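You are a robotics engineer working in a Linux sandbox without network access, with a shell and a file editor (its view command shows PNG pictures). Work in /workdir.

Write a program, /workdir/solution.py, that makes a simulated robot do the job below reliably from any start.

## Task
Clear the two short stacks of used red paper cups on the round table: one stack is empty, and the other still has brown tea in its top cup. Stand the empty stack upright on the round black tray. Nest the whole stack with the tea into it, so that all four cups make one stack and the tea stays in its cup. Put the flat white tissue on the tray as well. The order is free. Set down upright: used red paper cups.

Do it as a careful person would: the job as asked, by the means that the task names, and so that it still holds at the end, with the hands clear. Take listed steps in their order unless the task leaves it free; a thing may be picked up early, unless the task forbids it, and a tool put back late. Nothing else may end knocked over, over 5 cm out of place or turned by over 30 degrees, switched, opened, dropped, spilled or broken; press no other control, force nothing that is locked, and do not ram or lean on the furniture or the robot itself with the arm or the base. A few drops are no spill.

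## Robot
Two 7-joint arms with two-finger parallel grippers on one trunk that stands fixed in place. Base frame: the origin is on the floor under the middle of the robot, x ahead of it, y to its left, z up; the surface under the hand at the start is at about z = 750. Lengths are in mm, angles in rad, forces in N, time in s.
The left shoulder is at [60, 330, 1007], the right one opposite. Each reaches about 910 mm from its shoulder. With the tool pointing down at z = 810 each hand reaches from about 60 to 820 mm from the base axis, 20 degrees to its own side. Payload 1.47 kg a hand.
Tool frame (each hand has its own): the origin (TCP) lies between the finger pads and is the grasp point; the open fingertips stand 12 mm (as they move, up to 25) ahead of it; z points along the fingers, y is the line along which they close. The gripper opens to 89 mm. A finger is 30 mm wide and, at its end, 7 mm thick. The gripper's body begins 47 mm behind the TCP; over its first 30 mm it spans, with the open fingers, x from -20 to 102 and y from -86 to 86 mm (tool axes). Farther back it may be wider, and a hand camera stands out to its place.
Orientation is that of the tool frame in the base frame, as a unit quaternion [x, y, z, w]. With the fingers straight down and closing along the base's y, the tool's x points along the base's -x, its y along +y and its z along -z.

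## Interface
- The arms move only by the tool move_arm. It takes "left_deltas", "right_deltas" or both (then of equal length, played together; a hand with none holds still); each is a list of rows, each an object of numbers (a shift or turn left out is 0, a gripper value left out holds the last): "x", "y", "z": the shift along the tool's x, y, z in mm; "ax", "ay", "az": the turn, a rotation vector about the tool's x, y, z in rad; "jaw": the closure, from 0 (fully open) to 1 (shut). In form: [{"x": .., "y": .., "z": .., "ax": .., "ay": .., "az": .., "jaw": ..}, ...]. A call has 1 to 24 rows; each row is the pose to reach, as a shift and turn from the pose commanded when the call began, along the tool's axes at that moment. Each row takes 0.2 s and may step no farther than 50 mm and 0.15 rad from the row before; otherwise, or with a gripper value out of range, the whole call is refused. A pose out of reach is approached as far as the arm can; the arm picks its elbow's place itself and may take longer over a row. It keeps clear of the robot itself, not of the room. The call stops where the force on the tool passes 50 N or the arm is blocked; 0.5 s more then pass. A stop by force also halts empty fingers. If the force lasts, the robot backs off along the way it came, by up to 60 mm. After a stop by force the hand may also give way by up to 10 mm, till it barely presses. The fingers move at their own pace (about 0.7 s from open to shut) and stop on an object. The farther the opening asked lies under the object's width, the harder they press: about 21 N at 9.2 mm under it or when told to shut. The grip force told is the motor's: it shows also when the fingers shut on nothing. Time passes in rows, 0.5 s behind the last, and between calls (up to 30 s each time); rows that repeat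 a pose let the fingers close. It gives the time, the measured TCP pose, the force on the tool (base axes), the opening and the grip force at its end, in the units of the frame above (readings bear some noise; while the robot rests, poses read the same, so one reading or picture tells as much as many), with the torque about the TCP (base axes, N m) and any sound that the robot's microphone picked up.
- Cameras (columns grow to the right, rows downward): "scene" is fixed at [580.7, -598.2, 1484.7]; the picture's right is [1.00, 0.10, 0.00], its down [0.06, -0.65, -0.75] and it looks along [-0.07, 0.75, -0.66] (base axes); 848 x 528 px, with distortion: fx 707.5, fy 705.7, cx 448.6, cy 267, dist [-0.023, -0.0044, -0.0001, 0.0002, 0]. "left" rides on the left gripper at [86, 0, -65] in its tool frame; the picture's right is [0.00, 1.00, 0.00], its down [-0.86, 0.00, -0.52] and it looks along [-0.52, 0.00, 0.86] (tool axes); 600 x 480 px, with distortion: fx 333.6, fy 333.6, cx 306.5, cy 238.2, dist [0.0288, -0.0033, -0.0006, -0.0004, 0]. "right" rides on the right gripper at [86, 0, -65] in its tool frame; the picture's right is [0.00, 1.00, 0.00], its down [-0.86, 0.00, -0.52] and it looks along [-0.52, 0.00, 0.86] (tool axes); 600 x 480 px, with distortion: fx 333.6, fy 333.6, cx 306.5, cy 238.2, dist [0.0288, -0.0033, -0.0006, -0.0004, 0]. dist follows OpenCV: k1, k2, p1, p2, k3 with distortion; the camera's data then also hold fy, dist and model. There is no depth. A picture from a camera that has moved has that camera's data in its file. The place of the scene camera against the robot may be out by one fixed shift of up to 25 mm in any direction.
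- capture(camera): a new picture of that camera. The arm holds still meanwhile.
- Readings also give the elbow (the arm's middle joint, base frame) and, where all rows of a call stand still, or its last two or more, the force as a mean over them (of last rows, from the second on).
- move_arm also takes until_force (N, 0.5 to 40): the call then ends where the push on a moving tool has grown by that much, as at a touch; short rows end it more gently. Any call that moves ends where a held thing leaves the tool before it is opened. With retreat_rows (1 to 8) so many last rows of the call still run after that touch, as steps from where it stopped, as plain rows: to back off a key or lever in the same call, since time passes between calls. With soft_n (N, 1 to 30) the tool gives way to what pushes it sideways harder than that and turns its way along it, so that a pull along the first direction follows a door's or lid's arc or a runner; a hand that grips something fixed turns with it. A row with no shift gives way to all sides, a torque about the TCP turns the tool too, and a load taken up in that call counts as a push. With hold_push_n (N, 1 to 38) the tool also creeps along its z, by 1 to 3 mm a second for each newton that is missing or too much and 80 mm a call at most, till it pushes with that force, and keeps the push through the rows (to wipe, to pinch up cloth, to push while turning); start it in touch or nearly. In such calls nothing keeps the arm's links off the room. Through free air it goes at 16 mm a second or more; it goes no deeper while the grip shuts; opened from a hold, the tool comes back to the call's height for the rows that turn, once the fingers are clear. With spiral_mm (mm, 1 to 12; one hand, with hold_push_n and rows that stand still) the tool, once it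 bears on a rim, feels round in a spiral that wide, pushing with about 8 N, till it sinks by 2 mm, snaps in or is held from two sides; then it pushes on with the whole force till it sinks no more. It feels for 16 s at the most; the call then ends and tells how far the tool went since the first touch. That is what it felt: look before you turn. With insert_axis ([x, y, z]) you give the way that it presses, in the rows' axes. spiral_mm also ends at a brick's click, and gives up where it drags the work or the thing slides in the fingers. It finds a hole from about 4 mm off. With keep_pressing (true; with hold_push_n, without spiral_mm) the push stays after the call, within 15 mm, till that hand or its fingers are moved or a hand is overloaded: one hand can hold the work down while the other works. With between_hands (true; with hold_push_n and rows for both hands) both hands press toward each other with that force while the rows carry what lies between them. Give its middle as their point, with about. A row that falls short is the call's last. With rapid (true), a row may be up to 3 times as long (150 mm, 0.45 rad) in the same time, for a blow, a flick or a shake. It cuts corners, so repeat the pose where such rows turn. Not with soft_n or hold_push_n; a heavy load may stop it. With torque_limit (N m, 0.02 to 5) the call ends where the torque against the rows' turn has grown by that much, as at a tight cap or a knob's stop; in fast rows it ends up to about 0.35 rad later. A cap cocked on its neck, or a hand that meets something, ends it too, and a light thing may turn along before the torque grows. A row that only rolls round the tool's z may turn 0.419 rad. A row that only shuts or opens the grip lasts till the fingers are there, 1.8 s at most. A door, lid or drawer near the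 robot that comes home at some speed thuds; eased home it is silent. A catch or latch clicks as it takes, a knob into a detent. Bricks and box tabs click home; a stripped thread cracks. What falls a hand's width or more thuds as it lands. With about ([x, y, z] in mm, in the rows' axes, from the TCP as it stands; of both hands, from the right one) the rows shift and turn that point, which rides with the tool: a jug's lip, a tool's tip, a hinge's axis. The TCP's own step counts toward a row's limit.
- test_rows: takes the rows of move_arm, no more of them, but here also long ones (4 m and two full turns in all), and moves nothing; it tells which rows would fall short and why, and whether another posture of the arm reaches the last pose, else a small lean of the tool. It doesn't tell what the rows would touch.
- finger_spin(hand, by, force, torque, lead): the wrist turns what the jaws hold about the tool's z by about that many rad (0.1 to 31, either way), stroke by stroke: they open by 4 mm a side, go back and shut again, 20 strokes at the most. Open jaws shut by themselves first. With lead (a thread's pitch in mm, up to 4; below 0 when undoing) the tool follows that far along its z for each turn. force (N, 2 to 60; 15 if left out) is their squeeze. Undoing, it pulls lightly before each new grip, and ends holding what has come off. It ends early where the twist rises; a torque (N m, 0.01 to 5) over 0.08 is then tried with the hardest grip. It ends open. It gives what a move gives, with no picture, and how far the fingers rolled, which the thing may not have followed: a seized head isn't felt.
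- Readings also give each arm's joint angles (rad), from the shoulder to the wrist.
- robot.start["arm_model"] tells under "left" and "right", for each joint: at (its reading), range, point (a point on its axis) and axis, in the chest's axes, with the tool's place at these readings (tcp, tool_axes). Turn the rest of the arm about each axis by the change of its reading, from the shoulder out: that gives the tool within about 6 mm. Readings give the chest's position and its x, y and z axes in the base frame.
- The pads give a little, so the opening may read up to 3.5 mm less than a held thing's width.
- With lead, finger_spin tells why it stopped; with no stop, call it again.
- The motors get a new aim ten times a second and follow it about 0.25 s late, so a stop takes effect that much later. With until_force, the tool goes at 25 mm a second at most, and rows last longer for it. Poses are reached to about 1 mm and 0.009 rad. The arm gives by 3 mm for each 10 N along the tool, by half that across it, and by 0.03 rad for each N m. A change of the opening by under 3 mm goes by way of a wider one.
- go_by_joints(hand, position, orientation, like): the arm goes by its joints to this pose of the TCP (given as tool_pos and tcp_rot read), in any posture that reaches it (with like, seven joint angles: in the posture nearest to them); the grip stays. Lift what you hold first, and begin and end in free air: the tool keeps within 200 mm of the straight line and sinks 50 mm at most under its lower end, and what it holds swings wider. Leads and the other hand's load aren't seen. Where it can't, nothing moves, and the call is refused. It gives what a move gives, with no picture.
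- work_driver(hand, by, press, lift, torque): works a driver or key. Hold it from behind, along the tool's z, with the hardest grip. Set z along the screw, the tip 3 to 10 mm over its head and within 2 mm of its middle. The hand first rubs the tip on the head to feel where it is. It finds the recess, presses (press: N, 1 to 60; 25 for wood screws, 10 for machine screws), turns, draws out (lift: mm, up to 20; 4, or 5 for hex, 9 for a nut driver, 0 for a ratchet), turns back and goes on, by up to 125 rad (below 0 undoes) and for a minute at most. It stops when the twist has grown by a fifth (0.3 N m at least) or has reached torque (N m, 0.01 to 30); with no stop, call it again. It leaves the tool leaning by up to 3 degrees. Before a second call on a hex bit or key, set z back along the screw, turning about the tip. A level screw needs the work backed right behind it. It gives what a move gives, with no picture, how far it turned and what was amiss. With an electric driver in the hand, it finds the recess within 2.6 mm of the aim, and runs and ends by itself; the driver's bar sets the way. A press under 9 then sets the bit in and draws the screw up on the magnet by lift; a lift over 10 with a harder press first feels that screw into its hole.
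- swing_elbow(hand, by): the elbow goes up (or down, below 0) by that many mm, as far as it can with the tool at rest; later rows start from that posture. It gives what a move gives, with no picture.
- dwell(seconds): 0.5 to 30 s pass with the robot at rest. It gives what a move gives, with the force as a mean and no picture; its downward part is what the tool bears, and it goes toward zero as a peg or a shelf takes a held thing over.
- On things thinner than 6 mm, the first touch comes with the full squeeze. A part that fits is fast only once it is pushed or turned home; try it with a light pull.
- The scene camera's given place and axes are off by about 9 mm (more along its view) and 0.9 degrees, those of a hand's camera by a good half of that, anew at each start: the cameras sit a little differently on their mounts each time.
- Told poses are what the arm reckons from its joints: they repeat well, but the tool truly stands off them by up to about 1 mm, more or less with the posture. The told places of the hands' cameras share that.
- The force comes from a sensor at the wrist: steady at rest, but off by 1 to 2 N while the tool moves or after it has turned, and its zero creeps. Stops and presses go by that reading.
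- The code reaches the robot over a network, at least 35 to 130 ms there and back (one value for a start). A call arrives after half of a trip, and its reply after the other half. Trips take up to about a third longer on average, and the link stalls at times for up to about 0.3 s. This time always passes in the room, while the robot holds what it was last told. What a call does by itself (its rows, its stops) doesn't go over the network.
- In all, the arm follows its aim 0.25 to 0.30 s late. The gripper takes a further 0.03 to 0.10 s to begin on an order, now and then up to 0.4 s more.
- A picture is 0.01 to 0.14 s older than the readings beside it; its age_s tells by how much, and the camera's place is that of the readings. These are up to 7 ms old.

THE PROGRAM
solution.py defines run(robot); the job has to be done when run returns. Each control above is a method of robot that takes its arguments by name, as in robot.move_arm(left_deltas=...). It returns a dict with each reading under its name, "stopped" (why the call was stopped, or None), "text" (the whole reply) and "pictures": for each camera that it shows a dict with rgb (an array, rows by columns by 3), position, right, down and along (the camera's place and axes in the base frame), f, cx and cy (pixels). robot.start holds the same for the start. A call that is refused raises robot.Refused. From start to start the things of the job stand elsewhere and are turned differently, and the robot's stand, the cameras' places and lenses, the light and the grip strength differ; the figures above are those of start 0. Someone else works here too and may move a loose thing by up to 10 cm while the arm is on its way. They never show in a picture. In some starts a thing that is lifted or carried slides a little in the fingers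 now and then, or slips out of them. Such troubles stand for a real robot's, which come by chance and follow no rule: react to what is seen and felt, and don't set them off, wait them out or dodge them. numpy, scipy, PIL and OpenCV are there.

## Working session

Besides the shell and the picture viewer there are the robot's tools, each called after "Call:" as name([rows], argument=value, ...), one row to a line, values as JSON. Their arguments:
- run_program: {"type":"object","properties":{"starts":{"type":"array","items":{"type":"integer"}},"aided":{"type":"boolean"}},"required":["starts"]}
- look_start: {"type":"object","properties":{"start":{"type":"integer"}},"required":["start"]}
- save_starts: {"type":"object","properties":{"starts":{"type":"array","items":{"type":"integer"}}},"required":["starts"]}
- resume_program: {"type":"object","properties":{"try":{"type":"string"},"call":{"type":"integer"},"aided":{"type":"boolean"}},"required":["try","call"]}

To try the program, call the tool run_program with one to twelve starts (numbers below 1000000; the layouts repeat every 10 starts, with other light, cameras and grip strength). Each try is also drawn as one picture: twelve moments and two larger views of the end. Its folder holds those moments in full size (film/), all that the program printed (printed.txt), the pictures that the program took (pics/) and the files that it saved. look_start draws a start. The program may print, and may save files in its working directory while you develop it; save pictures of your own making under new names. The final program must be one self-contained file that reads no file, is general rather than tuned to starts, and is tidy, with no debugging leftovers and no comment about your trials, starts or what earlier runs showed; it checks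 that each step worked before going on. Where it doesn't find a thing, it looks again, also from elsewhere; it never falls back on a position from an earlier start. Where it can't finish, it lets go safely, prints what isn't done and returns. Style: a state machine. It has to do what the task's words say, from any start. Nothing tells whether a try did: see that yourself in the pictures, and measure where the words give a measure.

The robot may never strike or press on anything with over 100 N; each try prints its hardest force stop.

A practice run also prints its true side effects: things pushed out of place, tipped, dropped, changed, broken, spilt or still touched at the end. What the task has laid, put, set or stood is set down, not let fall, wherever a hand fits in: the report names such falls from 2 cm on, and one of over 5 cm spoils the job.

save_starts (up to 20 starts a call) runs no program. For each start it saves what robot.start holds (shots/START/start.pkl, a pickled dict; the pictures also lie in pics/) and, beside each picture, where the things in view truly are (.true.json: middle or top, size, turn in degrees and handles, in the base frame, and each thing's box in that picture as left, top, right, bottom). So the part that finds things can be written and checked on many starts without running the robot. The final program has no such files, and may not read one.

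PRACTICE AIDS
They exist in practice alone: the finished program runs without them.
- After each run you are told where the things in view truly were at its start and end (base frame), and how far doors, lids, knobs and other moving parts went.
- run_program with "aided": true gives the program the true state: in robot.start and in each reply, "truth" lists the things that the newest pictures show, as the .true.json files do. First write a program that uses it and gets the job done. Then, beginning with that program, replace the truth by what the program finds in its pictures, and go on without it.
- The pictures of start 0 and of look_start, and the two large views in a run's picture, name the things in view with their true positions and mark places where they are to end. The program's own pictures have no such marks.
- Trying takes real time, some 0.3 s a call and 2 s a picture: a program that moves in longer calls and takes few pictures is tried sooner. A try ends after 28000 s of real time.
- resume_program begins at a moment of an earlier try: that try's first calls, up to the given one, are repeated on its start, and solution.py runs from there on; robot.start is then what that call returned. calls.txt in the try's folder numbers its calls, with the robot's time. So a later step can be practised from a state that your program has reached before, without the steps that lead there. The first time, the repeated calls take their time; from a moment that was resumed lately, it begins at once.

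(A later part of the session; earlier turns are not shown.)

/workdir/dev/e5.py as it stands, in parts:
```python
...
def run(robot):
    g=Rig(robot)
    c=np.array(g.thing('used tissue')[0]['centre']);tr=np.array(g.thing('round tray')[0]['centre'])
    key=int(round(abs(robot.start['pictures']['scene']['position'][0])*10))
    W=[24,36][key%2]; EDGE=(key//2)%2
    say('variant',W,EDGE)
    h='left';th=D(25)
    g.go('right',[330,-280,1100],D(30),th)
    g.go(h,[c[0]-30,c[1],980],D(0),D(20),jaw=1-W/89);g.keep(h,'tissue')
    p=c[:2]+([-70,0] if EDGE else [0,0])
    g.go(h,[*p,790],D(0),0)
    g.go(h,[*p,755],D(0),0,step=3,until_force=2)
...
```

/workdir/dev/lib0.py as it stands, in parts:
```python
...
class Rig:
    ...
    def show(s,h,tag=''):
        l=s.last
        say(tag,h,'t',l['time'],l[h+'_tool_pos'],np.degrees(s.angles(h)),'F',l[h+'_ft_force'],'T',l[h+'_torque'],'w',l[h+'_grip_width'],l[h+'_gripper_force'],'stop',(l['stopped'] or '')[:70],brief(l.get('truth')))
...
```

```bash
mkdir -p /workdir/src; cd /workdir; cat > src/a_head.py <<'E'
"""Clear two stacks of paper cups and a tissue onto a round tray.

Lengths are in mm, angles in rad, forces in N. A hand's pose is its TCP, a
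heading and a tilt: the fingers lean from straight down toward the heading and
close level, across it. The hand's camera then rides ahead and looks down.
"""
from dataclasses import dataclass

import cv2
import numpy as np
from scipy import ndimage
from scipy.optimize import least_squares
from scipy.spatial.transform import Rotation

deg = np.radians

# The things.
TABLE_Z = 750.0
TRAY_RADIUS, TRAY_HEIGHT, TRAY_FLOOR = 175.0, 24.0, 4.0
CUP_RADIUS, CUP_HEIGHT, NEST_PITCH, RIM_ROLL = 41.5, 108.0, 7.0, 1.7
TISSUE_HANG = 135.0
E
cat > src/b_see.py <<'E'


# ------------------------------------------------------------------ seeing

def unit(angle):
    """Level unit vector(s) at an angle from the base's x."""
    return np.stack([np.cos(angle), np.sin(angle)], axis=-1)


def gap(a, b):
    return float(np.linalg.norm(np.subtract(a[:2], b[:2])))


class View:
    """A hand camera's picture, with the error of its mount taken out."""

    def __init__(self, picture, mount):
        self.rgb = np.asarray(picture["rgb"], np.float32)
        self.pale = self.rgb.min(axis=2)
        self.lens = np.array([[picture["f"], 0, picture["cx"]],
                              [0, picture.get("fy", picture["f"]), picture["cy"]],
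                              [0, 0, 1]], float)
        self.dist = np.asarray(picture.get("dist", np.zeros(5)), float)
        self.told_eye = np.asarray(picture["position"], float)
        self.told_axes = np.column_stack([picture[k] for k in ("right", "down", "along")])
        self.eye, self.axes = self.placed(mount)
        self.clear = np.ones(self.pale.shape, np.float32)

    def placed(self, mount):
        """The camera's place and axes for a shift and turn of its mount."""
        return (self.told_eye + self.told_axes @ mount[:3],
                self.told_axes @ Rotation.from_rotvec(mount[3:]).as_matrix())

    def rays(self, xy, z):
        """Directions to points at height z, in the camera's axes."""
        points = np.concatenate([xy, np.full(xy.shape[:-1] + (1,), z)], axis=-1)
        return (points - self.eye) @ self.axes

    def pixels(self, xy, z):
        rays = self.rays(xy, z)
        depth = np.maximum(rays[..., 2], 1e-3)
        x, y = np.clip(rays[..., 0] / depth, -2, 2), np.clip(rays[..., 1] / depth, -2, 2)
        k1, k2, p1, p2, k3 = self.dist
        r2 = x * x + y * y
        bend = 1 + r2 * (k1 + r2 * (k2 + r2 * k3))
        u = x * bend + 2 * p1 * x * y + p2 * (r2 + 2 * x * x)
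        v = y * bend + p1 * (r2 + 2 * y * y) + 2 * p2 * x * y
        return np.stack([self.lens[0, 0] * u + self.lens[0, 2],
                         self.lens[1, 1] * v + self.lens[1, 2]], axis=-1).astype(np.float32)

    def sample(self, image, xy, z):
        """The image's values at a 2-D array of points, and which of them show."""
        where = self.pixels(xy, z)
        return (cv2.remap(image, where, None, cv2.INTER_LINEAR),
                cv2.remap(self.clear, where, None, cv2.INTER_LINEAR) > 0.999)

    def hide(self, xy, top, foot, radius):
        """Leave an upright cylinder out of all later searches."""
        ring = xy + radius * unit(np.linspace(0, 2 * np.pi, 48))
        outline = np.concatenate([self.pixels(ring, top),
                                  self.pixels(xy + 0.7 * (ring - xy), foot)])
        cv2.fillConvexPoly(self.clear, cv2.convexHull(outline).astype(np.int32), 0)


def grid(centre, half, cell):
    """A square array of level points around a centre."""
    steps = np.arange(-int(half / cell), int(half / cell) + 1) * cell
    return np.stack(np.meshgrid(steps, steps, indexing="ij"), axis=-1) + centre[:2]


def ring_peaks(view, image, z, radius, near, within, cell, sign, least_seen):
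    """Likely middles of a disc that is brighter (sign 1) or darker (-1) than
    its surroundings, as (score, xy), best first."""
    inner, outer = radius - 1.5 * cell - 1, radius + 1.5 * cell + 1.5
    border = int(outer / cell) + 1
    size = 2 * int(within / cell) + 1
    points = grid(near, (size // 2 + border + 0.5) * cell, cell)
    values, seen = view.sample(image, points, z)
    values = sign * np.log(cv2.GaussianBlur(values, (0, 0), 0.6) + 8)
    votes, counts = np.zeros((2, size, size), np.float32)
    spokes = unit(np.linspace(0, 2 * np.pi, 64, endpoint=False))
    for spoke in spokes:
        a, b = (tuple(slice(k, k + size) for k in border + np.round(spoke * r / cell).astype(int))
                for r in (inner, outer))
        both = seen[a] & seen[b]
        votes += both * np.clip((values[a] - values[b]) / 0.35, -0.5, 1)
        counts += both
    score = votes / np.maximum(counts, least_seen * len(spokes))
    score = cv2.GaussianBlur(score, (0, 0), 1.0)
    peaks = np.argwhere((score == ndimage.maximum_filter(score, int(radius / cell))) & (score > 0.4))
    found = [(float(score[i, j]), points[i + border, j + border]) for i, j in peaks]
    return sorted(found, key=lambda peak: -peak[0])[:8]


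def circle_through(points):
    """Least-squares circle: middle and radius."""
    mean = points.mean(axis=0)
    p = points - mean
    a, b, c = np.linalg.lstsq(np.column_stack([2 * p, np.ones(len(p))]),
                              (p * p).sum(axis=1), rcond=None)[0]
    return mean + (a, b), float(np.sqrt(c + a * a + b * b))


def trace_ring(view, image, z, middle, radius, band, sign, tolerance):
    """Fit a circle to the edge near a guess. Gives middle, radius, the edge
    points that agree and their share of the whole ring, or None."""
    spokes = unit(np.linspace(0, 2 * np.pi, 120, endpoint=False))
    pick = np.random.default_rng(0)
    for width in (band, 0.6 * band):
        radii = radius + np.linspace(-width, width, 61)
        values, seen = view.sample(image, middle + spokes[:, None] * radii[:, None], z)
        fall = -sign * ndimage.gaussian_filter1d(values, 3, axis=1, order=1, mode="nearest")
        at = fall.argmax(axis=1)
        rows = np.arange(len(spokes))
        step = sign * (values[rows, np.maximum(at - 12, 0)] - values[rows, np.minimum(at + 12, 60)])
        good = seen.all(axis=1) & (at > 1) & (at < 59) & (step > 0.1 * values[rows, at] + 2)
        edge = (middle + spokes * radii[at, None])[good]
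        if len(edge) < 20:
            return None
        best = np.zeros(len(edge), bool)
        for _ in range(40):
            c, r = circle_through(edge[pick.choice(len(edge), 4, replace=False)])
            agree = np.abs(np.linalg.norm(edge - c, axis=1) - r) < tolerance
            if abs(r - radius) < width and agree.sum() > best.sum():
                best = agree
        if best.sum() < 20:
            return None
        edge = edge[best]
        middle, radius = circle_through(edge)
    return middle, radius, edge, len(edge) / len(spokes)


@dataclass
class Rim:
    """The top rim of a stack as one view shows it."""
    xy: np.ndarray      # its middle, if it lies at the height that was expected
    free: np.ndarray    # its middle and top as its known size gives them
    tea: float          # the share of its opening that shows brown
    score: float
    rays: np.ndarray
    view: View


def inspect_opening(view, xy, z):
    """Whether a disc looks like the inside of a cup, and its brown share."""
    points = grid(xy, CUP_RADIUS, 1.0)
    radius = np.linalg.norm(points - xy, axis=-1)
    colours, seen = view.sample(view.rgb, points, z)
    lip = colours[seen & (radius > CUP_RADIUS - 7) & (radius < CUP_RADIUS - 1)]
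    inside = colours[seen & (radius < CUP_RADIUS - 7)]
    if len(lip) < 50 or len(inside) < 50:
        return False, 0.0
    white = np.percentile(lip, 70, axis=0) + 1
    red, green, _ = (inside / white).T
    is_cup = white.min() > 0.65 * white.max() and np.percentile(green, 5) < 0.8
    return is_cup, float(np.mean((red > 1.35 * green + 0.02) & (green < 0.45)))


def find_rims(view, top, near, within, least_seen=0.6):
    """The cup rims with their top at about that height, best first."""
    z = top - RIM_ROLL
    height = view.eye[2] - z
    cell = float(np.clip(height / 220, 1.0, 2.0))
    rims = []
    for score, xy in ring_peaks(view, view.pale, z, CUP_RADIUS, near, within, cell, 1, least_seen):
        ring = trace_ring(view, view.pale, z, xy, CUP_RADIUS, 3 + 2 * cell, 1, 0.2 + height / 400)
        if ring is None or ring[3] < 0.6 * least_seen:
            continue
        xy, radius, edge, share = ring
        is_cup, tea = inspect_opening(view, xy, z)
        if is_cup and abs(radius - CUP_RADIUS) < 4.5:
            free = view.eye + (np.append(xy, z) - view.eye) * CUP_RADIUS / radius + (0, 0, RIM_ROLL)
            rims.append(Rim(xy, free, tea, score * share, view.rays(edge, z), view))
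    return sorted(rims, key=lambda rim: -rim.score)


def find_tray(view, near, within):
    """The middle of the round black tray, or None."""
    z = TABLE_Z + TRAY_HEIGHT - 2
    blue = np.ascontiguousarray(view.rgb[..., 2])
    for _, xy in ring_peaks(view, blue, z, TRAY_RADIUS, near, within, 4.0, -1, 0.45):
        ring = trace_ring(view, blue, z, xy, TRAY_RADIUS, 14, -1, 2.0)
        if ring is None or ring[3] < 0.25 or abs(ring[1] - TRAY_RADIUS) > 12:
            continue
        xy, _, edge, _ = ring
        points = grid(xy, TRAY_RADIUS + 60, 4.0)
        radius = np.linalg.norm(points - xy, axis=-1)
        values, seen = view.sample(blue, points, z)
        floor = values[seen & (radius < TRAY_RADIUS - 20)]
        table = values[seen & (radius > TRAY_RADIUS + 20)]
        if len(floor) > 200 and len(table) > 200 and np.percentile(floor, 40) < 0.75 * np.median(table):
            return xy
    return None


def fit_mount(rims, top):
    """The error of a camera's mount from several views of one rim at a known
    height, and the worst disagreement that is left between them."""
    def circles(mount):
        found = []
        for rim in rims:
            eye, axes = rim.view.placed(mount)
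            rays = rim.rays @ axes.T
            xy, radius = circle_through(eye[:2] + rays[:, :2] * (top - RIM_ROLL - eye[2]) / rays[:, 2:])
            found.append((*xy, radius))
        found = np.array(found)
        return found[:, :2] - found[:, :2].mean(axis=0), found[:, 2] - CUP_RADIUS

    def misfit(mount):
        offsets, sizes = circles(mount)
        return np.concatenate([offsets.ravel() / 0.5, sizes / 0.35, mount[:3] / 4.0, mount[3:] / 0.007])

    mount = least_squares(misfit, np.zeros(6), x_scale=[1, 1, 1, 0.002, 0.002, 0.002]).x
    return mount, float(np.abs(circles(mount)[0]).max())
E
cat > dev/load.py <<'E'
import sys,glob,pickle,time,json
sys.path.insert(0,'/workdir/dev')
exec(open('/workdir/src/a_head.py').read()+open('/workdir/src/b_see.py').read())
np.set_printoptions(precision=1,suppress=True,linewidth=200)
def load(f,mount=np.zeros(6)):
    d=pickle.load(open(f,'rb'));p=dict(d['pic']);p['rgb']=cv2.imdecode(d['png'],1)
    t=d['truth'];t=t['things'] if isinstance(t,dict) else (t or [])
    d['T']={o['name']:o for o in t};d['p']=p
    return View(p,mount),d
E_,T_,TRAY_,TIS_='lipstick-stained paper cup','paper cup of cold tea','round tray','used tissue'
E
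cat > dev/t1.py <<'E'
exec(open('/workdir/dev/load.py').read())
for s in (1,2,3,4):
    rs=[]
    for f in sorted(glob.glob(f'runs/005_start{s}/v*.pkl')):
        if not any(k in f for k in('survey','cups','above','near')): continue
        v,d=load(f);t0=time.time()
        rims=find_rims(v,865,v.eye[:2],300);t1=time.time();tr=find_tray(v,v.eye[:2],400);t2=time.time()
        o=''
        for r in rims:
            n=min((E_,T_),key=lambda n:gap(d['T'][n]['centre'],r.xy));c=np.array(d['T'][n]['centre'])
            o+=' %s%s z%.1f tea%.2f s%.2f |'%(n[:3],r.xy-c[:2],r.free[2]-c[2]-54,r.tea,r.score)
            if n==E_ and 9<=int(f.split('/v')[1][:2])<=13: rs.append(r)
        print(f[-14:-4],o,'tray',None if tr is None else tr-d['T'][TRAY_]['centre'][:2],'%.2f %.2f'%(t1-t0,t2-t1))
    m,e=fit_mount(rs,865);print('mount',m[:3],np.degrees(m[3:]),e)
    for f in sorted(glob.glob(f'runs/005_start{s}/v*near.pkl')):
        v,d=load(f,m);r=find_rims(v,865,d['pose'][0][:2],30)[0]
        n=min((E_,T_),key=lambda n:gap(d['T'][n]['centre'],r.xy));c=np.array(d['T'][n]['centre']);print('   after',r.xy-c[:2],r.free-c-[0,0,54])
E
python3 dev/t1.py
```

```text
v01_survey  pap[ 7.4 -3. ] z21.6 tea0.32 s0.53 | lip[ 7.9 -8.5] z19.9 tea0.00 s0.43 | tray None 0.07 0.02
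v02_survey  lip[-2.3 -4.6] z15.3 tea0.00 s0.33 | tray [10.9 -2.8] 0.07 0.02
1/v09_cups  lip[3.6 5. ] z0.2 tea0.00 s0.98 | pap[3.8 4. ] z2.5 tea0.30 s0.92 | tray None 0.08 0.02
1/v10_cups  lip[-0.7  5.3] z-0.6 tea0.00 s0.99 | pap[-0.5  4.3] z1.4 tea0.31 s0.98 | tray None 0.15 0.01
1/v11_cups  pap[-3.9  2.6] z2.1 tea0.33 s0.99 | lip[-4.   3.1] z0.0 tea0.00 s0.98 | tray None 0.14 0.02
/v12_above  lip[-3.8  3.7] z-0.1 tea0.00 s0.99 | pap[-3.7  3. ] z1.9 tea0.32 s0.99 | tray None 0.15 0.02
1/v13_near  lip[-3.8  2.6] z-1.1 tea0.00 s0.98 | pap[-3.7  1.6] z0.5 tea0.27 s0.68 | tray None 0.12 0.02
/v20_above  pap[-0.8  5.7] z-0.8 tea0.29 s0.99 | tray None 0.14 0.02
1/v21_near  pap[-1.1  4.6] z-1.3 tea0.08 s0.78 | tray None 0.13 0.03
mount [3.8 1.1 0.2] [-0.5  0.  -0. ] 0.32946392396988955
   after [0.  0.1] [ 0.  -0.1 -0.6]
   after [-0.1  0.1] [-0.4 -0.  -0.7]
v01_survey  pap[0.3 2.2] z10.2 tea0.32 s0.84 | lip[-0.3  0. ] z8.0 tea0.00 s0.70 | tray None 0.10 0.03
v02_survey  lip[-2.2  0.9] z2.7 tea0.00 s0.27 | tray [3.3 1.1] 0.08 0.03
2/v09_cups  lip[ 3.4 -1.5] z8.7 tea0.00 s0.94 | pap[4.1 0.5] z10.0 tea0.39 s0.80 | tray None 0.10 0.02
2/v10_cups  lip[ 1.4 -0.4] z8.4 tea0.00 s0.87 | pap[2.  2.8] z9.1 tea0.35 s0.75 | tray None 0.13 0.03
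2/v11_cups  lip[-0.1  0.5] z8.9 tea0.00 s0.90 | pap[0.4 4.1] z9.8 tea0.39 s0.90 | tray None 0.13 0.03
/v12_above  lip[0.5 0.2] z8.5 tea0.00 s0.83 | pap[1.  4.1] z9.2 tea0.38 s0.82 | tray None 0.14 0.02
2/v13_near  pap[0.3 4.7] z8.7 tea0.31 s0.48 | lip[ 0.  -1.6] z8.5 tea0.00 s0.43 | tray None 0.14 0.02
/v20_above  pap[ 0.9 -0.6] z8.4 tea0.37 s0.84 | lip[ 2.5 -3.1] z17.0 tea0.00 s0.33 | tray None 0.19 0.03
2/v21_near  tray None 0.12 0.02
mount [-0.1  1.9  8.9] [-0.2 -0.1  0. ] 0.15189214022865372
   after [-0.2 -1.6] [-0.2 -1.6  0.2]
   after [-1.1 -1.3] [-1.1 -1.3  0.2]
v01_survey  pap[4.7 6.3] z-2.0 tea0.21 s0.96 | lip[4.3 7.4] z-7.2 tea0.00 s0.84 | tray None 0.08 0.02
v02_survey  lip[9.9 9.7] z13.9 tea0.00 s0.22 | tray [5.7 4.7] 0.08 0.02
3/v09_cups  lip[1.1 0. ] z2.1 tea0.00 s0.98 | pap[ 1.8 -0.1] z4.0 tea0.24 s0.91 | tray None 0.09 0.03
3/v10_cups  lip[1.2 0.2] z1.4 tea0.00 s0.99 | pap[1.9 0. ] z2.2 tea0.18 s0.98 | tray None 0.15 0.02
3/v11_cups  pap[1.6 0.2] z1.0 tea0.21 s0.99 | lip[0.9 0.3] z1.5 tea0.00 s0.99 | tray None 0.12 0.02
/v12_above  pap[1.6 0.2] z1.0 tea0.20 s0.99 | lip[0.8 0.2] z1.3 tea0.00 s0.99 | tray None 0.14 0.01
3/v13_near  lip[1.  0.2] z0.9 tea0.00 s0.97 | pap[1.8 0.2] z0.4 tea0.18 s0.69 | tray None 0.12 0.02
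/v20_above  pap[1.1 0.1] z1.1 tea0.20 s0.99 | tray None 0.11 0.02
3/v21_near  pap[ 1.2 -0.3] z1.0 tea0.11 s0.82 | tray None 0.13 0.03
mount [-0.2  0.6  1.1] [ 0.1  0.  -0. ] 0.12287651855012882
   after [0.9 0. ] [ 0.9 -0.1 -0.3]
   after [ 1.  -0.3] [ 1.  -0.4 -0.2]
v01_survey  pap[-3.   1.9] z8.1 tea0.27 s0.87 | lip[-3.   0.2] z4.6 tea0.00 s0.71 | tray [-13.4  -8.2] 0.08 0.03
v02_survey  lip[-2.2  4.7] z20.2 tea0.00 s0.25 | tray [ 1.3 -0.1] 0.07 0.03
4/v09_cups  lip[-1.5 -4.6] z9.9 tea0.00 s0.92 | pap[-1.3 -2.8] z10.7 tea0.34 s0.82 | pap[-249.5  178.4] z23.2 tea0.00 s0.28 | tray None 0.10 0.02
4/v10_cups  pap[ 0.8 -2.7] z7.9 tea0.32 s0.91 | lip[ 0.7 -5.3] z8.9 tea0.00 s0.89 | tray None 0.14 0.02
4/v11_cups  pap[3.6 1. ] z9.1 tea0.31 s0.89 | lip[ 3.5 -2.3] z9.7 tea0.00 s0.85 | tray None 0.12 0.02
/v12_above  pap[2.9 0.6] z8.2 tea0.31 s0.89 | lip[ 2.9 -2.8] z9.0 tea0.00 s0.83 | tray None 0.12 0.02
4/v13_near  pap[2.5 1.7] z7.9 tea0.28 s0.53 | lip[ 2.7 -4.3] z8.8 tea0.00 s0.45 | tray None 0.14 0.03
/v20_above  pap[-0.2 -4.5] z9.4 tea0.29 s0.84 | lip[ 3.5 -5.9] z1.2 tea0.00 s0.32 | tray None 0.18 0.02
4/v21_near  pap[-1.  -5.2] z8.7 tea0.20 s0.41 | tray None 0.14 0.03
mount [-3.  -0.8  8.6] [ 0.1 -0.1  0.1] 0.48774520986307834
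   after [-1.  -0.5] [-1.  -0.5  0.1]
   after [-0.9  0.1] [-0.9  0.  -0.1]
```

```bash
cd /workdir; ls; ls src dev; cat src/a_head.py src/b_see.py
```

```text
dev
pics
runs
shots
solution.py
src
start0
dev:
e1.py
e2.py
e3.py
e4.py
e5.py
e6.py
e7.py
f.sh
kin.py
lib0.py
load.py
sheet.py
slips.py
t1.py
vs.py

src:
a_head.py
b_see.py
"""Clear two stacks of paper cups and a tissue onto a round tray.

Lengths are in mm, angles in rad, forces in N. A hand's pose is its TCP, a
heading and a tilt: the fingers lean from straight down toward the heading and
close level, across it. The hand's camera then rides ahead and looks down.
"""
from dataclasses import dataclass

import cv2
import numpy as np
from scipy import ndimage
from scipy.optimize import least_squares
from scipy.spatial.transform import Rotation

deg = np.radians

# The things.
TABLE_Z = 750.0
TRAY_RADIUS, TRAY_HEIGHT, TRAY_FLOOR = 175.0, 24.0, 4.0
CUP_RADIUS, CUP_HEIGHT, NEST_PITCH, RIM_ROLL = 41.5, 108.0, 7.0, 1.7
TISSUE_HANG = 135.0


# ------------------------------------------------------------------ seeing

def unit(angle):
    """Level unit vector(s) at an angle from the base's x."""
    return np.stack([np.cos(angle), np.sin(angle)], axis=-1)


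def gap(a, b):
    return float(np.linalg.norm(np.subtract(a[:2], b[:2])))


class View:
    """A hand camera's picture, with the error of its mount taken out."""

    def __init__(self, picture, mount):
        self.rgb = np.asarray(picture["rgb"], np.float32)
        self.pale = self.rgb.min(axis=2)
        self.lens = np.array([[picture["f"], 0, picture["cx"]],
                              [0, picture.get("fy", picture["f"]), picture["cy"]],
                              [0, 0, 1]], float)
        self.dist = np.asarray(picture.get("dist", np.zeros(5)), float)
        self.told_eye = np.asarray(picture["position"], float)
        self.told_axes = np.column_stack([picture[k] for k in ("right", "down", "along")])
        self.eye, self.axes = self.placed(mount)
        self.clear = np.ones(self.pale.shape, np.float32)

    def placed(self, mount):
        """The camera's place and axes for a shift and turn of its mount."""
        return (self.told_eye + self.told_axes @ mount[:3],
                self.told_axes @ Rotation.from_rotvec(mount[3:]).as_matrix())

    def rays(self, xy, z):
        """Directions to points at height z, in the camera's axes."""
        points = np.concatenate([xy, np.full(xy.shape[:-1] + (1,), z)], axis=-1)
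        return (points - self.eye) @ self.axes

    def pixels(self, xy, z):
        rays = self.rays(xy, z)
        depth = np.maximum(rays[..., 2], 1e-3)
        x, y = np.clip(rays[..., 0] / depth, -2, 2), np.clip(rays[..., 1] / depth, -2, 2)
        k1, k2, p1, p2, k3 = self.dist
        r2 = x * x + y * y
        bend = 1 + r2 * (k1 + r2 * (k2 + r2 * k3))
        u = x * bend + 2 * p1 * x * y + p2 * (r2 + 2 * x * x)
        v = y * bend + p1 * (r2 + 2 * y * y) + 2 * p2 * x * y
        return np.stack([self.lens[0, 0] * u + self.lens[0, 2],
                         self.lens[1, 1] * v + self.lens[1, 2]], axis=-1).astype(np.float32)

    def sample(self, image, xy, z):
        """The image's values at a 2-D array of points, and which of them show."""
        where = self.pixels(xy, z)
        return (cv2.remap(image, where, None, cv2.INTER_LINEAR),
                cv2.remap(self.clear, where, None, cv2.INTER_LINEAR) > 0.999)

    def hide(self, xy, top, foot, radius):
        """Leave an upright cylinder out of all later searches."""
        ring = xy + radius * unit(np.linspace(0, 2 * np.pi, 48))
        outline = np.concatenate([self.pixels(ring, top),
                                  self.pixels(xy + 0.7 * (ring - xy), foot)])
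        cv2.fillConvexPoly(self.clear, cv2.convexHull(outline).astype(np.int32), 0)


def grid(centre, half, cell):
    """A square array of level points around a centre."""
    steps = np.arange(-int(half / cell), int(half / cell) + 1) * cell
    return np.stack(np.meshgrid(steps, steps, indexing="ij"), axis=-1) + centre[:2]


def ring_peaks(view, image, z, radius, near, within, cell, sign, least_seen):
    """Likely middles of a disc that is brighter (sign 1) or darker (-1) than
    its surroundings, as (score, xy), best first."""
    inner, outer = radius - 1.5 * cell - 1, radius + 1.5 * cell + 1.5
    border = int(outer / cell) + 1
    size = 2 * int(within / cell) + 1
    points = grid(near, (size // 2 + border + 0.5) * cell, cell)
    values, seen = view.sample(image, points, z)
    values = sign * np.log(cv2.GaussianBlur(values, (0, 0), 0.6) + 8)
    votes, counts = np.zeros((2, size, size), np.float32)
    spokes = unit(np.linspace(0, 2 * np.pi, 64, endpoint=False))
    for spoke in spokes:
        a, b = (tuple(slice(k, k + size) for k in border + np.round(spoke * r / cell).astype(int))
                for r in (inner, outer))
        both = seen[a] & seen[b]
        votes += both * np.clip((values[a] - values[b]) / 0.35, -0.5, 1)
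        counts += both
    score = votes / np.maximum(counts, least_seen * len(spokes))
    score = cv2.GaussianBlur(score, (0, 0), 1.0)
    peaks = np.argwhere((score == ndimage.maximum_filter(score, int(radius / cell))) & (score > 0.4))
    found = [(float(score[i, j]), points[i + border, j + border]) for i, j in peaks]
    return sorted(found, key=lambda peak: -peak[0])[:8]


def circle_through(points):
    """Least-squares circle: middle and radius."""
    mean = points.mean(axis=0)
    p = points - mean
    a, b, c = np.linalg.lstsq(np.column_stack([2 * p, np.ones(len(p))]),
                              (p * p).sum(axis=1), rcond=None)[0]
    return mean + (a, b), float(np.sqrt(c + a * a + b * b))


def trace_ring(view, image, z, middle, radius, band, sign, tolerance):
    """Fit a circle to the edge near a guess. Gives middle, radius, the edge
    points that agree and their share of the whole ring, or None."""
    spokes = unit(np.linspace(0, 2 * np.pi, 120, endpoint=False))
    pick = np.random.default_rng(0)
    for width in (band, 0.6 * band):
        radii = radius + np.linspace(-width, width, 61)
        values, seen = view.sample(image, middle + spokes[:, None] * radii[:, None], z)
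        fall = -sign * ndimage.gaussian_filter1d(values, 3, axis=1, order=1, mode="nearest")
        at = fall.argmax(axis=1)
        rows = np.arange(len(spokes))
        step = sign * (values[rows, np.maximum(at - 12, 0)] - values[rows, np.minimum(at + 12, 60)])
        good = seen.all(axis=1) & (at > 1) & (at < 59) & (step > 0.1 * values[rows, at] + 2)
        edge = (middle + spokes * radii[at, None])[good]
        if len(edge) < 20:
            return None
        best = np.zeros(len(edge), bool)
        for _ in range(40):
            c, r = circle_through(edge[pick.choice(len(edge), 4, replace=False)])
            agree = np.abs(np.linalg.norm(edge - c, axis=1) - r) < tolerance
            if abs(r - radius) < width and agree.sum() > best.sum():
                best = agree
        if best.sum() < 20:
            return None
        edge = edge[best]
        middle, radius = circle_through(edge)
    return middle, radius, edge, len(edge) / len(spokes)


@dataclass
class Rim:
    """The top rim of a stack as one view shows it."""
    xy: np.ndarray      # its middle, if it lies at the height that was expected
    free: np.ndarray    # its middle and top as its known size gives them
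    tea: float          # the share of its opening that shows brown
    score: float
    rays: np.ndarray
    view: View


def inspect_opening(view, xy, z):
    """Whether a disc looks like the inside of a cup, and its brown share."""
    points = grid(xy, CUP_RADIUS, 1.0)
    radius = np.linalg.norm(points - xy, axis=-1)
    colours, seen = view.sample(view.rgb, points, z)
    lip = colours[seen & (radius > CUP_RADIUS - 7) & (radius < CUP_RADIUS - 1)]
    inside = colours[seen & (radius < CUP_RADIUS - 7)]
    if len(lip) < 50 or len(inside) < 50:
        return False, 0.0
    white = np.percentile(lip, 70, axis=0) + 1
    red, green, _ = (inside / white).T
    is_cup = white.min() > 0.65 * white.max() and np.percentile(green, 5) < 0.8
    return is_cup, float(np.mean((red > 1.35 * green + 0.02) & (green < 0.45)))


def find_rims(view, top, near, within, least_seen=0.6):
    """The cup rims with their top at about that height, best first."""
    z = top - RIM_ROLL
    height = view.eye[2] - z
    cell = float(np.clip(height / 220, 1.0, 2.0))
    rims = []
    for score, xy in ring_peaks(view, view.pale, z, CUP_RADIUS, near, within, cell, 1, least_seen):
        ring = trace_ring(view, view.pale, z, xy, CUP_RADIUS, 3 + 2 * cell, 1, 0.2 + height / 400)
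        if ring is None or ring[3] < 0.6 * least_seen:
            continue
        xy, radius, edge, share = ring
        is_cup, tea = inspect_opening(view, xy, z)
        if is_cup and abs(radius - CUP_RADIUS) < 4.5:
            free = view.eye + (np.append(xy, z) - view.eye) * CUP_RADIUS / radius + (0, 0, RIM_ROLL)
            rims.append(Rim(xy, free, tea, score * share, view.rays(edge, z), view))
    return sorted(rims, key=lambda rim: -rim.score)


def find_tray(view, near, within):
    """The middle of the round black tray, or None."""
    z = TABLE_Z + TRAY_HEIGHT - 2
    blue = np.ascontiguousarray(view.rgb[..., 2])
    for _, xy in ring_peaks(view, blue, z, TRAY_RADIUS, near, within, 4.0, -1, 0.45):
        ring = trace_ring(view, blue, z, xy, TRAY_RADIUS, 14, -1, 2.0)
        if ring is None or ring[3] < 0.25 or abs(ring[1] - TRAY_RADIUS) > 12:
            continue
        xy, _, edge, _ = ring
        points = grid(xy, TRAY_RADIUS + 60, 4.0)
        radius = np.linalg.norm(points - xy, axis=-1)
        values, seen = view.sample(blue, points, z)
        floor = values[seen & (radius < TRAY_RADIUS - 20)]
        table = values[seen & (radius > TRAY_RADIUS + 20)]
        if len(floor) > 200 and len(table) > 200 and np.percentile(floor, 40) < 0.75 * np.median(table):
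            return xy
    return None


def fit_mount(rims, top):
    """The error of a camera's mount from several views of one rim at a known
    height, and the worst disagreement that is left between them."""
    def circles(mount):
        found = []
        for rim in rims:
            eye, axes = rim.view.placed(mount)
            rays = rim.rays @ axes.T
            xy, radius = circle_through(eye[:2] + rays[:, :2] * (top - RIM_ROLL - eye[2]) / rays[:, 2:])
            found.append((*xy, radius))
        found = np.array(found)
        return found[:, :2] - found[:, :2].mean(axis=0), found[:, 2] - CUP_RADIUS

    def misfit(mount):
        offsets, sizes = circles(mount)
        return np.concatenate([offsets.ravel() / 0.5, sizes / 0.35, mount[:3] / 4.0, mount[3:] / 0.007])

    mount = least_squares(misfit, np.zeros(6), x_scale=[1, 1, 1, 0.002, 0.002, 0.002]).x
    return mount, float(np.abs(circles(mount)[0]).max())
```

```bash
cd /workdir; cat dev/lib0.py dev/load.py dev/t1.py; cat dev/vs.py dev/sheet.py dev/f.sh
```

```text
import numpy as np, cv2, pickle
from scipy.spatial.transform import Rotation as Rot
np.set_printoptions(precision=1,suppress=True,linewidth=200)
D=np.radians
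def ori(phi,th):
    z=np.array([np.sin(th)*np.cos(phi),np.sin(th)*np.sin(phi),-np.cos(th)])
    x=np.array([np.cos(th)*np.cos(phi),np.cos(th)*np.sin(phi),np.sin(th)])
    return np.c_[x,np.cross(z,x),z]
LOG=open('log.txt','w')
def say(*a):
    print(*a,file=LOG);LOG.flush()
def brief(t):
    if t is None: return ''
    if isinstance(t,dict): t=t['things']
    s=''
    for o in t:
        if 'centre' in o and o['name'] in WATCH:
            k={'used paper cup':'low','used tissue':'tis'}.get(o['name'],o['name'][:3])
            s+=' %s%s%s'%(k,[int(v) for v in o['centre']],('/%d'%o['tilt'] if o.get('tilt') else ''))
            if k=='tis': s+=' top%d open%.2f'%(o['top_z'],o['lies_open'])
    return s
class Rig:
    def __init__(s,robot):
        s.r=robot; s.last=dict(robot.start); s.log=[]; s.truth=robot.start.get('truth')
    def take(s,rep,tag=''):
        s.last.update(rep)
        if rep.get('truth'): s.truth=rep['truth']
        s.log.append((tag,{k:v for k,v in rep.items()}))
        return rep
    def pose(s,h):
        return np.array(s.last[h+'_tool_pos']),Rot.from_quat(s.last[h+'_tcp_rot']).as_matrix()
    def angles(s,h):
        p,R=s.pose(h); phi=np.arctan2(R[0,1],-R[1,1])
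        if h=='right' and phi<-D(120): phi+=2*np.pi
        if h=='left' and phi>D(120): phi-=2*np.pi
        return phi,np.arctan2(R[2,0],-R[2,2])
    def show(s,h,tag=''):
        l=s.last
        say(tag,h,'t',l['time'],l[h+'_tool_pos'],np.degrees(s.angles(h)),'F',l[h+'_ft_force'],'T',l[h+'_torque'],'w',l[h+'_grip_width'],l[h+'_gripper_force'],'stop',(l['stopped'] or '')[:70],brief(l.get('truth')))
    def go(s,h,pos=None,phi=None,th=None,jaw=None,step=30,turn=0.12,hold=0,tag='',**kw):
        p0,_=s.pose(h);a0,t0=s.angles(h)
        pos=p0 if pos is None else np.array(pos,float);phi=a0 if phi is None else phi;th=t0 if th is None else th
        n=int(max(1,np.ceil(np.linalg.norm(pos-p0)/step),np.ceil(np.hypot(phi-a0,th-t0)/turn)))
        way=[(p0+(pos-p0)*k/n,ori(a0+(phi-a0)*k/n,t0+(th-t0)*k/n)) for k in range(1,n+1)]
        way+=[way[-1]]*hold
        for i in range(0,len(way),24):
            p,R=s.pose(h);rows=[]
            for q,Q in way[i:i+24]:
                d=R.T@(q-p);w=Rot.from_matrix(R.T@Q).as_rotvec()
                row=dict(zip(['x','y','z','ax','ay','az'],map(float,np.r_[d,w])))
                if jaw is not None: row['jaw']=jaw
                rows.append(row)
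            rep=s.take(s.r.move_arm(**{h+'_deltas':rows},**kw),tag)
            if rep['stopped']: break
        s.show(h,tag)
        return rep
    def grip(s,h,width,tag='grip',n=1,**kw):
        rep=s.take(s.r.move_arm(**{h+'_deltas':[{'jaw':float(np.clip(1-width/89,0,1))}]*n},**kw),tag);s.show(h,tag);return rep
    def cap(s,c,tag=''):
        return s.take(s.r.capture(camera=c),tag)
    def keep(s,c,tag):
        rep=s.cap(c);s.n=getattr(s,'n',0)+1
        p=dict(rep['pictures'][c]);rgb=p.pop('rgb')
        pickle.dump(dict(pic=p,png=cv2.imencode('.png',rgb)[1],truth=rep['truth'],tag=tag,cam=c,pose=s.pose(c) if c!='scene' else None,width=s.last.get(c+'_grip_width')),open('v%02d_%s.pkl'%(s.n,tag),'wb'))
    def thing(s,name):
        t=s.truth
        if isinstance(t,dict): t=t['things']
        return [o for o in t if o['name']==name]
    def tell(s):
        t=s.truth
        if isinstance(t,dict): t=t['things']
        for o in t:
            if o['name'] in WATCH: print('     ',o['name'][:12],[v for k,v in o.items() if k in('centre','tilt','top_z','lies_open','own_corners')])
import sys,glob,pickle,time,json
sys.path.insert(0,'/workdir/dev')
exec(open('/workdir/src/a_head.py').read()+open('/workdir/src/b_see.py').read())
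np.set_printoptions(precision=1,suppress=True,linewidth=200)
def load(f,mount=np.zeros(6)):
    d=pickle.load(open(f,'rb'));p=dict(d['pic']);p['rgb']=cv2.imdecode(d['png'],1)
    t=d['truth'];t=t['things'] if isinstance(t,dict) else (t or [])
    d['T']={o['name']:o for o in t};d['p']=p
    return View(p,mount),d
E_,T_,TRAY_,TIS_='lipstick-stained paper cup','paper cup of cold tea','round tray','used tissue'
exec(open('/workdir/dev/load.py').read())
for s in (1,2,3,4):
    rs=[]
    for f in sorted(glob.glob(f'runs/005_start{s}/v*.pkl')):
        if not any(k in f for k in('survey','cups','above','near')): continue
        v,d=load(f);t0=time.time()
        rims=find_rims(v,865,v.eye[:2],300);t1=time.time();tr=find_tray(v,v.eye[:2],400);t2=time.time()
        o=''
        for r in rims:
            n=min((E_,T_),key=lambda n:gap(d['T'][n]['centre'],r.xy));c=np.array(d['T'][n]['centre'])
            o+=' %s%s z%.1f tea%.2f s%.2f |'%(n[:3],r.xy-c[:2],r.free[2]-c[2]-54,r.tea,r.score)
            if n==E_ and 9<=int(f.split('/v')[1][:2])<=13: rs.append(r)
        print(f[-14:-4],o,'tray',None if tr is None else tr-d['T'][TRAY_]['centre'][:2],'%.2f %.2f'%(t1-t0,t2-t1))
    m,e=fit_mount(rs,865);print('mount',m[:3],np.degrees(m[3:]),e)
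    for f in sorted(glob.glob(f'runs/005_start{s}/v*near.pkl')):
        v,d=load(f,m);r=find_rims(v,865,d['pose'][0][:2],30)[0]
        n=min((E_,T_),key=lambda n:gap(d['T'][n]['centre'],r.xy));c=np.array(d['T'][n]['centre']);print('   after',r.xy-c[:2],r.free-c-[0,0,54])
import sys,pickle,cv2
sys.path.insert(0,'/workdir/dev')
from sheet import sheet
ims=[]
for f in sys.argv[3:]:
    d=pickle.load(open(f,'rb'));im=cv2.imdecode(d['png'],1)[:,:,::-1].copy()
    cv2.putText(im,f[-32:-4],(4,22),0,0.7,(0,255,255),2);ims.append(im)
w=int(sys.argv[2]);sheet(ims,'/workdir/pics/s.png',int(sys.argv[1]),w,int(w*.8))
import sys,cv2,numpy as np,os
def sheet(files,out,cols=3,w=600,h=480):
    ims=[]
    for f in files:
        im=cv2.imread(f) if isinstance(f,str) else f
        k=min(w/im.shape[1],h/im.shape[0]);im=cv2.resize(im,None,fx=k,fy=k,interpolation=cv2.INTER_AREA)
        c=np.zeros((h,w,3),np.uint8);c[:im.shape[0],:im.shape[1]]=im[:h,:w]
        if isinstance(f,str): cv2.putText(c,'/'.join([f.split('/')[-3],f.split('/')[-1]])[:-4],(4,16),0,0.5,(0,255,255),1)
        ims.append(c)
    while len(ims)%cols: ims.append(np.zeros((h,w,3),np.uint8))
    cv2.imwrite(out,np.vstack([np.hstack(ims[i:i+cols]) for i in range(0,len(ims),cols)]))
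if __name__=='__main__':
    cols=int(sys.argv[1]);w=int(sys.argv[2]);sheet(sys.argv[3:],'/workdir/pics/s.png',cols,w,int(w*0.8))
sed -E 's/ T \[[^]]*\]//; s/rou\[[^]]*\]//; s/ right t//; s/stopped in row/R/; s/\((right|left) hand\): //; s/the force on the tool changed by as mu.?//' | cut -c1-210
```

```bash
cd /workdir; cat dev/e5.py; echo ------; cat dev/e7.py; ls runs; ls runs/005_start1; cat dev/kin.py
```

```text
WATCH=['used tissue']
def run(robot):
    g=Rig(robot)
    c=np.array(g.thing('used tissue')[0]['centre']);tr=np.array(g.thing('round tray')[0]['centre'])
    key=int(round(abs(robot.start['pictures']['scene']['position'][0])*10))
    W=[24,36][key%2]; EDGE=(key//2)%2
    say('variant',W,EDGE)
    h='left';th=D(25)
    g.go('right',[330,-280,1100],D(30),th)
    g.go(h,[c[0]-30,c[1],980],D(0),D(20),jaw=1-W/89);g.keep(h,'tissue')
    p=c[:2]+([-70,0] if EDGE else [0,0])
    g.go(h,[*p,790],D(0),0)
    g.go(h,[*p,755],D(0),0,step=3,until_force=2)
    rows=[{'jaw':float(j)} for j in np.linspace(1-W/89,1,5)[1:]]+[{'jaw':1.0}]*2
    rep=g.take(robot.move_arm(left_deltas=rows,hold_push_n=3));g.show(h,'pinch')
    g.go(h,[*p,830],D(0),0,step=15);g.keep(h,'tissue_held')
    z=970 if EDGE else 920
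    g.go(h,[*p,z],D(0),0,step=15)
    u=tr[:2]-[60,-330];u=u/np.linalg.norm(u);tg=tr[:2]+30*u
    g.go(h,[c[0]+200,c[1],z],D(-10),D(20),step=25)
    d=np.array([np.cos(D(-15)),np.sin(D(-15))])
    if EDGE:
        g.go(h,[*(tg+60*d),z],D(-15),D(35),step=25);g.keep(h,'tissue_over')
        g.go(h,[*(tg+60*d),z-50],D(-15),D(35),step=15)
        g.go(h,[*(tg-80*d),795],D(-15),D(35),step=12)
    else:
        g.go(h,[*(tg-10*d),z],D(-15),D(30),step=25);g.keep(h,'tissue_over')
        g.go(h,[*(tg-10*d),795],D(-15),D(30),step=12)
    g.grip(h,40,n=2)
    q=g.pose(h)[0]
    g.go(h,q-45*g.pose(h)[1][:,2],step=10);g.keep(h,'tissue_left')
    g.go(h,[tg[0]-60,tg[1]+20,1020],D(-20),D(30),step=25,jaw=0);g.keep('left','tissue_laid')
    say('end',np.round(np.array(g.thing('used tissue')[0]['own_corners'])-[*tr[:2],754]).tolist())
------
WATCH=['used paper cup','paper cup of cold tea','lipstick-stained paper cup']
def run(robot):
    g=Rig(robot);h='right'
    p,_=g.pose(h)
    g.go(h,p+[0,0,3],tag='up')
    g.grip(h,81,tag='ease')
    g.go(h,p+[0,0,3],tag='wait')
    for dz in (-4,-8,-12,-16,-20):
        g.go(h,p+[0,0,dz],step=2,until_force=3,tag='seat')
    g.grip(h,89,tag='open')
    g.go(h,p+[0,0,90],step=15,tag='leave')
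002_start0
003_start0
004_start0
005_start1
005_start2
005_start3
005_start4
006_start0
006_start1
006_start2
006_start3
006_start5
006_start6
006_start7
006_start9
007_start10
007_start11
007_start12
007_start13
007_start14
007_start15
007_start16
007_start2
007_start6
007_start7
007_start8
007_start9
008_start12
calls.txt
film
film.png
pics
printed.txt
solution.py
v01_survey.pkl
v02_survey.pkl
v03_tissue.pkl
v04_tissue_low.pkl
v05_tissue_held.pkl
v06_tissue_held.pkl
v07_tissue_over.pkl
v08_tissue_laid.pkl
v09_cups.pkl
v10_cups.pkl
v11_cups.pkl
v12_above.pkl
v13_near.pkl
v14_held.pkl
v15_before.pkl
v16_over.pkl
v17_down.pkl
v18_set.pkl
v19_tray.pkl
v20_above.pkl
v21_near.pkl
v22_held.pkl
v23_before.pkl
v24_over.pkl
v25_down.pkl
v26_set.pkl
v27_tray.pkl
import pickle,numpy as np
from scipy.spatial.transform import Rotation as Rot
from scipy.optimize import least_squares
np.set_printoptions(precision=2,suppress=True,linewidth=200)
d=pickle.load(open('/workdir/shots/0/start.pkl','rb'))
def fk(h,q):
    m=d['arm_model'][h];R=np.eye(3);t=np.zeros(3);pts=[]
    for a,p,q0,qq in zip(m['axis'],m['point'],m['at'],q):
        a=np.array(a);a=a/np.linalg.norm(a);p=np.array(p)
        pts.append(R@p+t+[0,0,1007])
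        r=Rot.from_rotvec(a*(qq-q0)).as_matrix()
        t=R@(p-r@p)+t;R=R@r
    return R@np.array(m['tcp'])+t+[0,0,1007],R@np.array(m['tool_axes']).T,pts
def ori(phi,th):
    z=np.array([np.sin(th)*np.cos(phi),np.sin(th)*np.sin(phi),-np.cos(th)])
    x=np.array([np.cos(th)*np.cos(phi),np.cos(th)*np.sin(phi),np.sin(th)])
    return np.c_[x,np.cross(z,x),z]
def ik(h,p,R,q0):
    rg=np.array(d['arm_model'][h]['range'])
    def f(q):
        a,B,_=fk(h,q);return np.r_[a-p,200*Rot.from_matrix(B@R.T).as_rotvec(),0.3*(q-q0)]
    r=least_squares(f,q0,bounds=(rg[:,0],rg[:,1]))
    return r.x,np.linalg.norm(r.fun[:6])
if __name__=='__main__':
  for th in [0,15,25,35,45]:
    for z in [760,870,1000]:
        q=np.array([0.5,0,0,1.5,0,1.5,0.5]);best=0
        for r in range(550,950,10):
            phi=0.5
            q,e=ik('right',np.array([60+r*np.cos(phi),-330+r*np.sin(phi),z]),ori(phi,np.radians(th)),q)
            if e>1:break
            best=r;qb=q
        print(th,z,best,qb)
```

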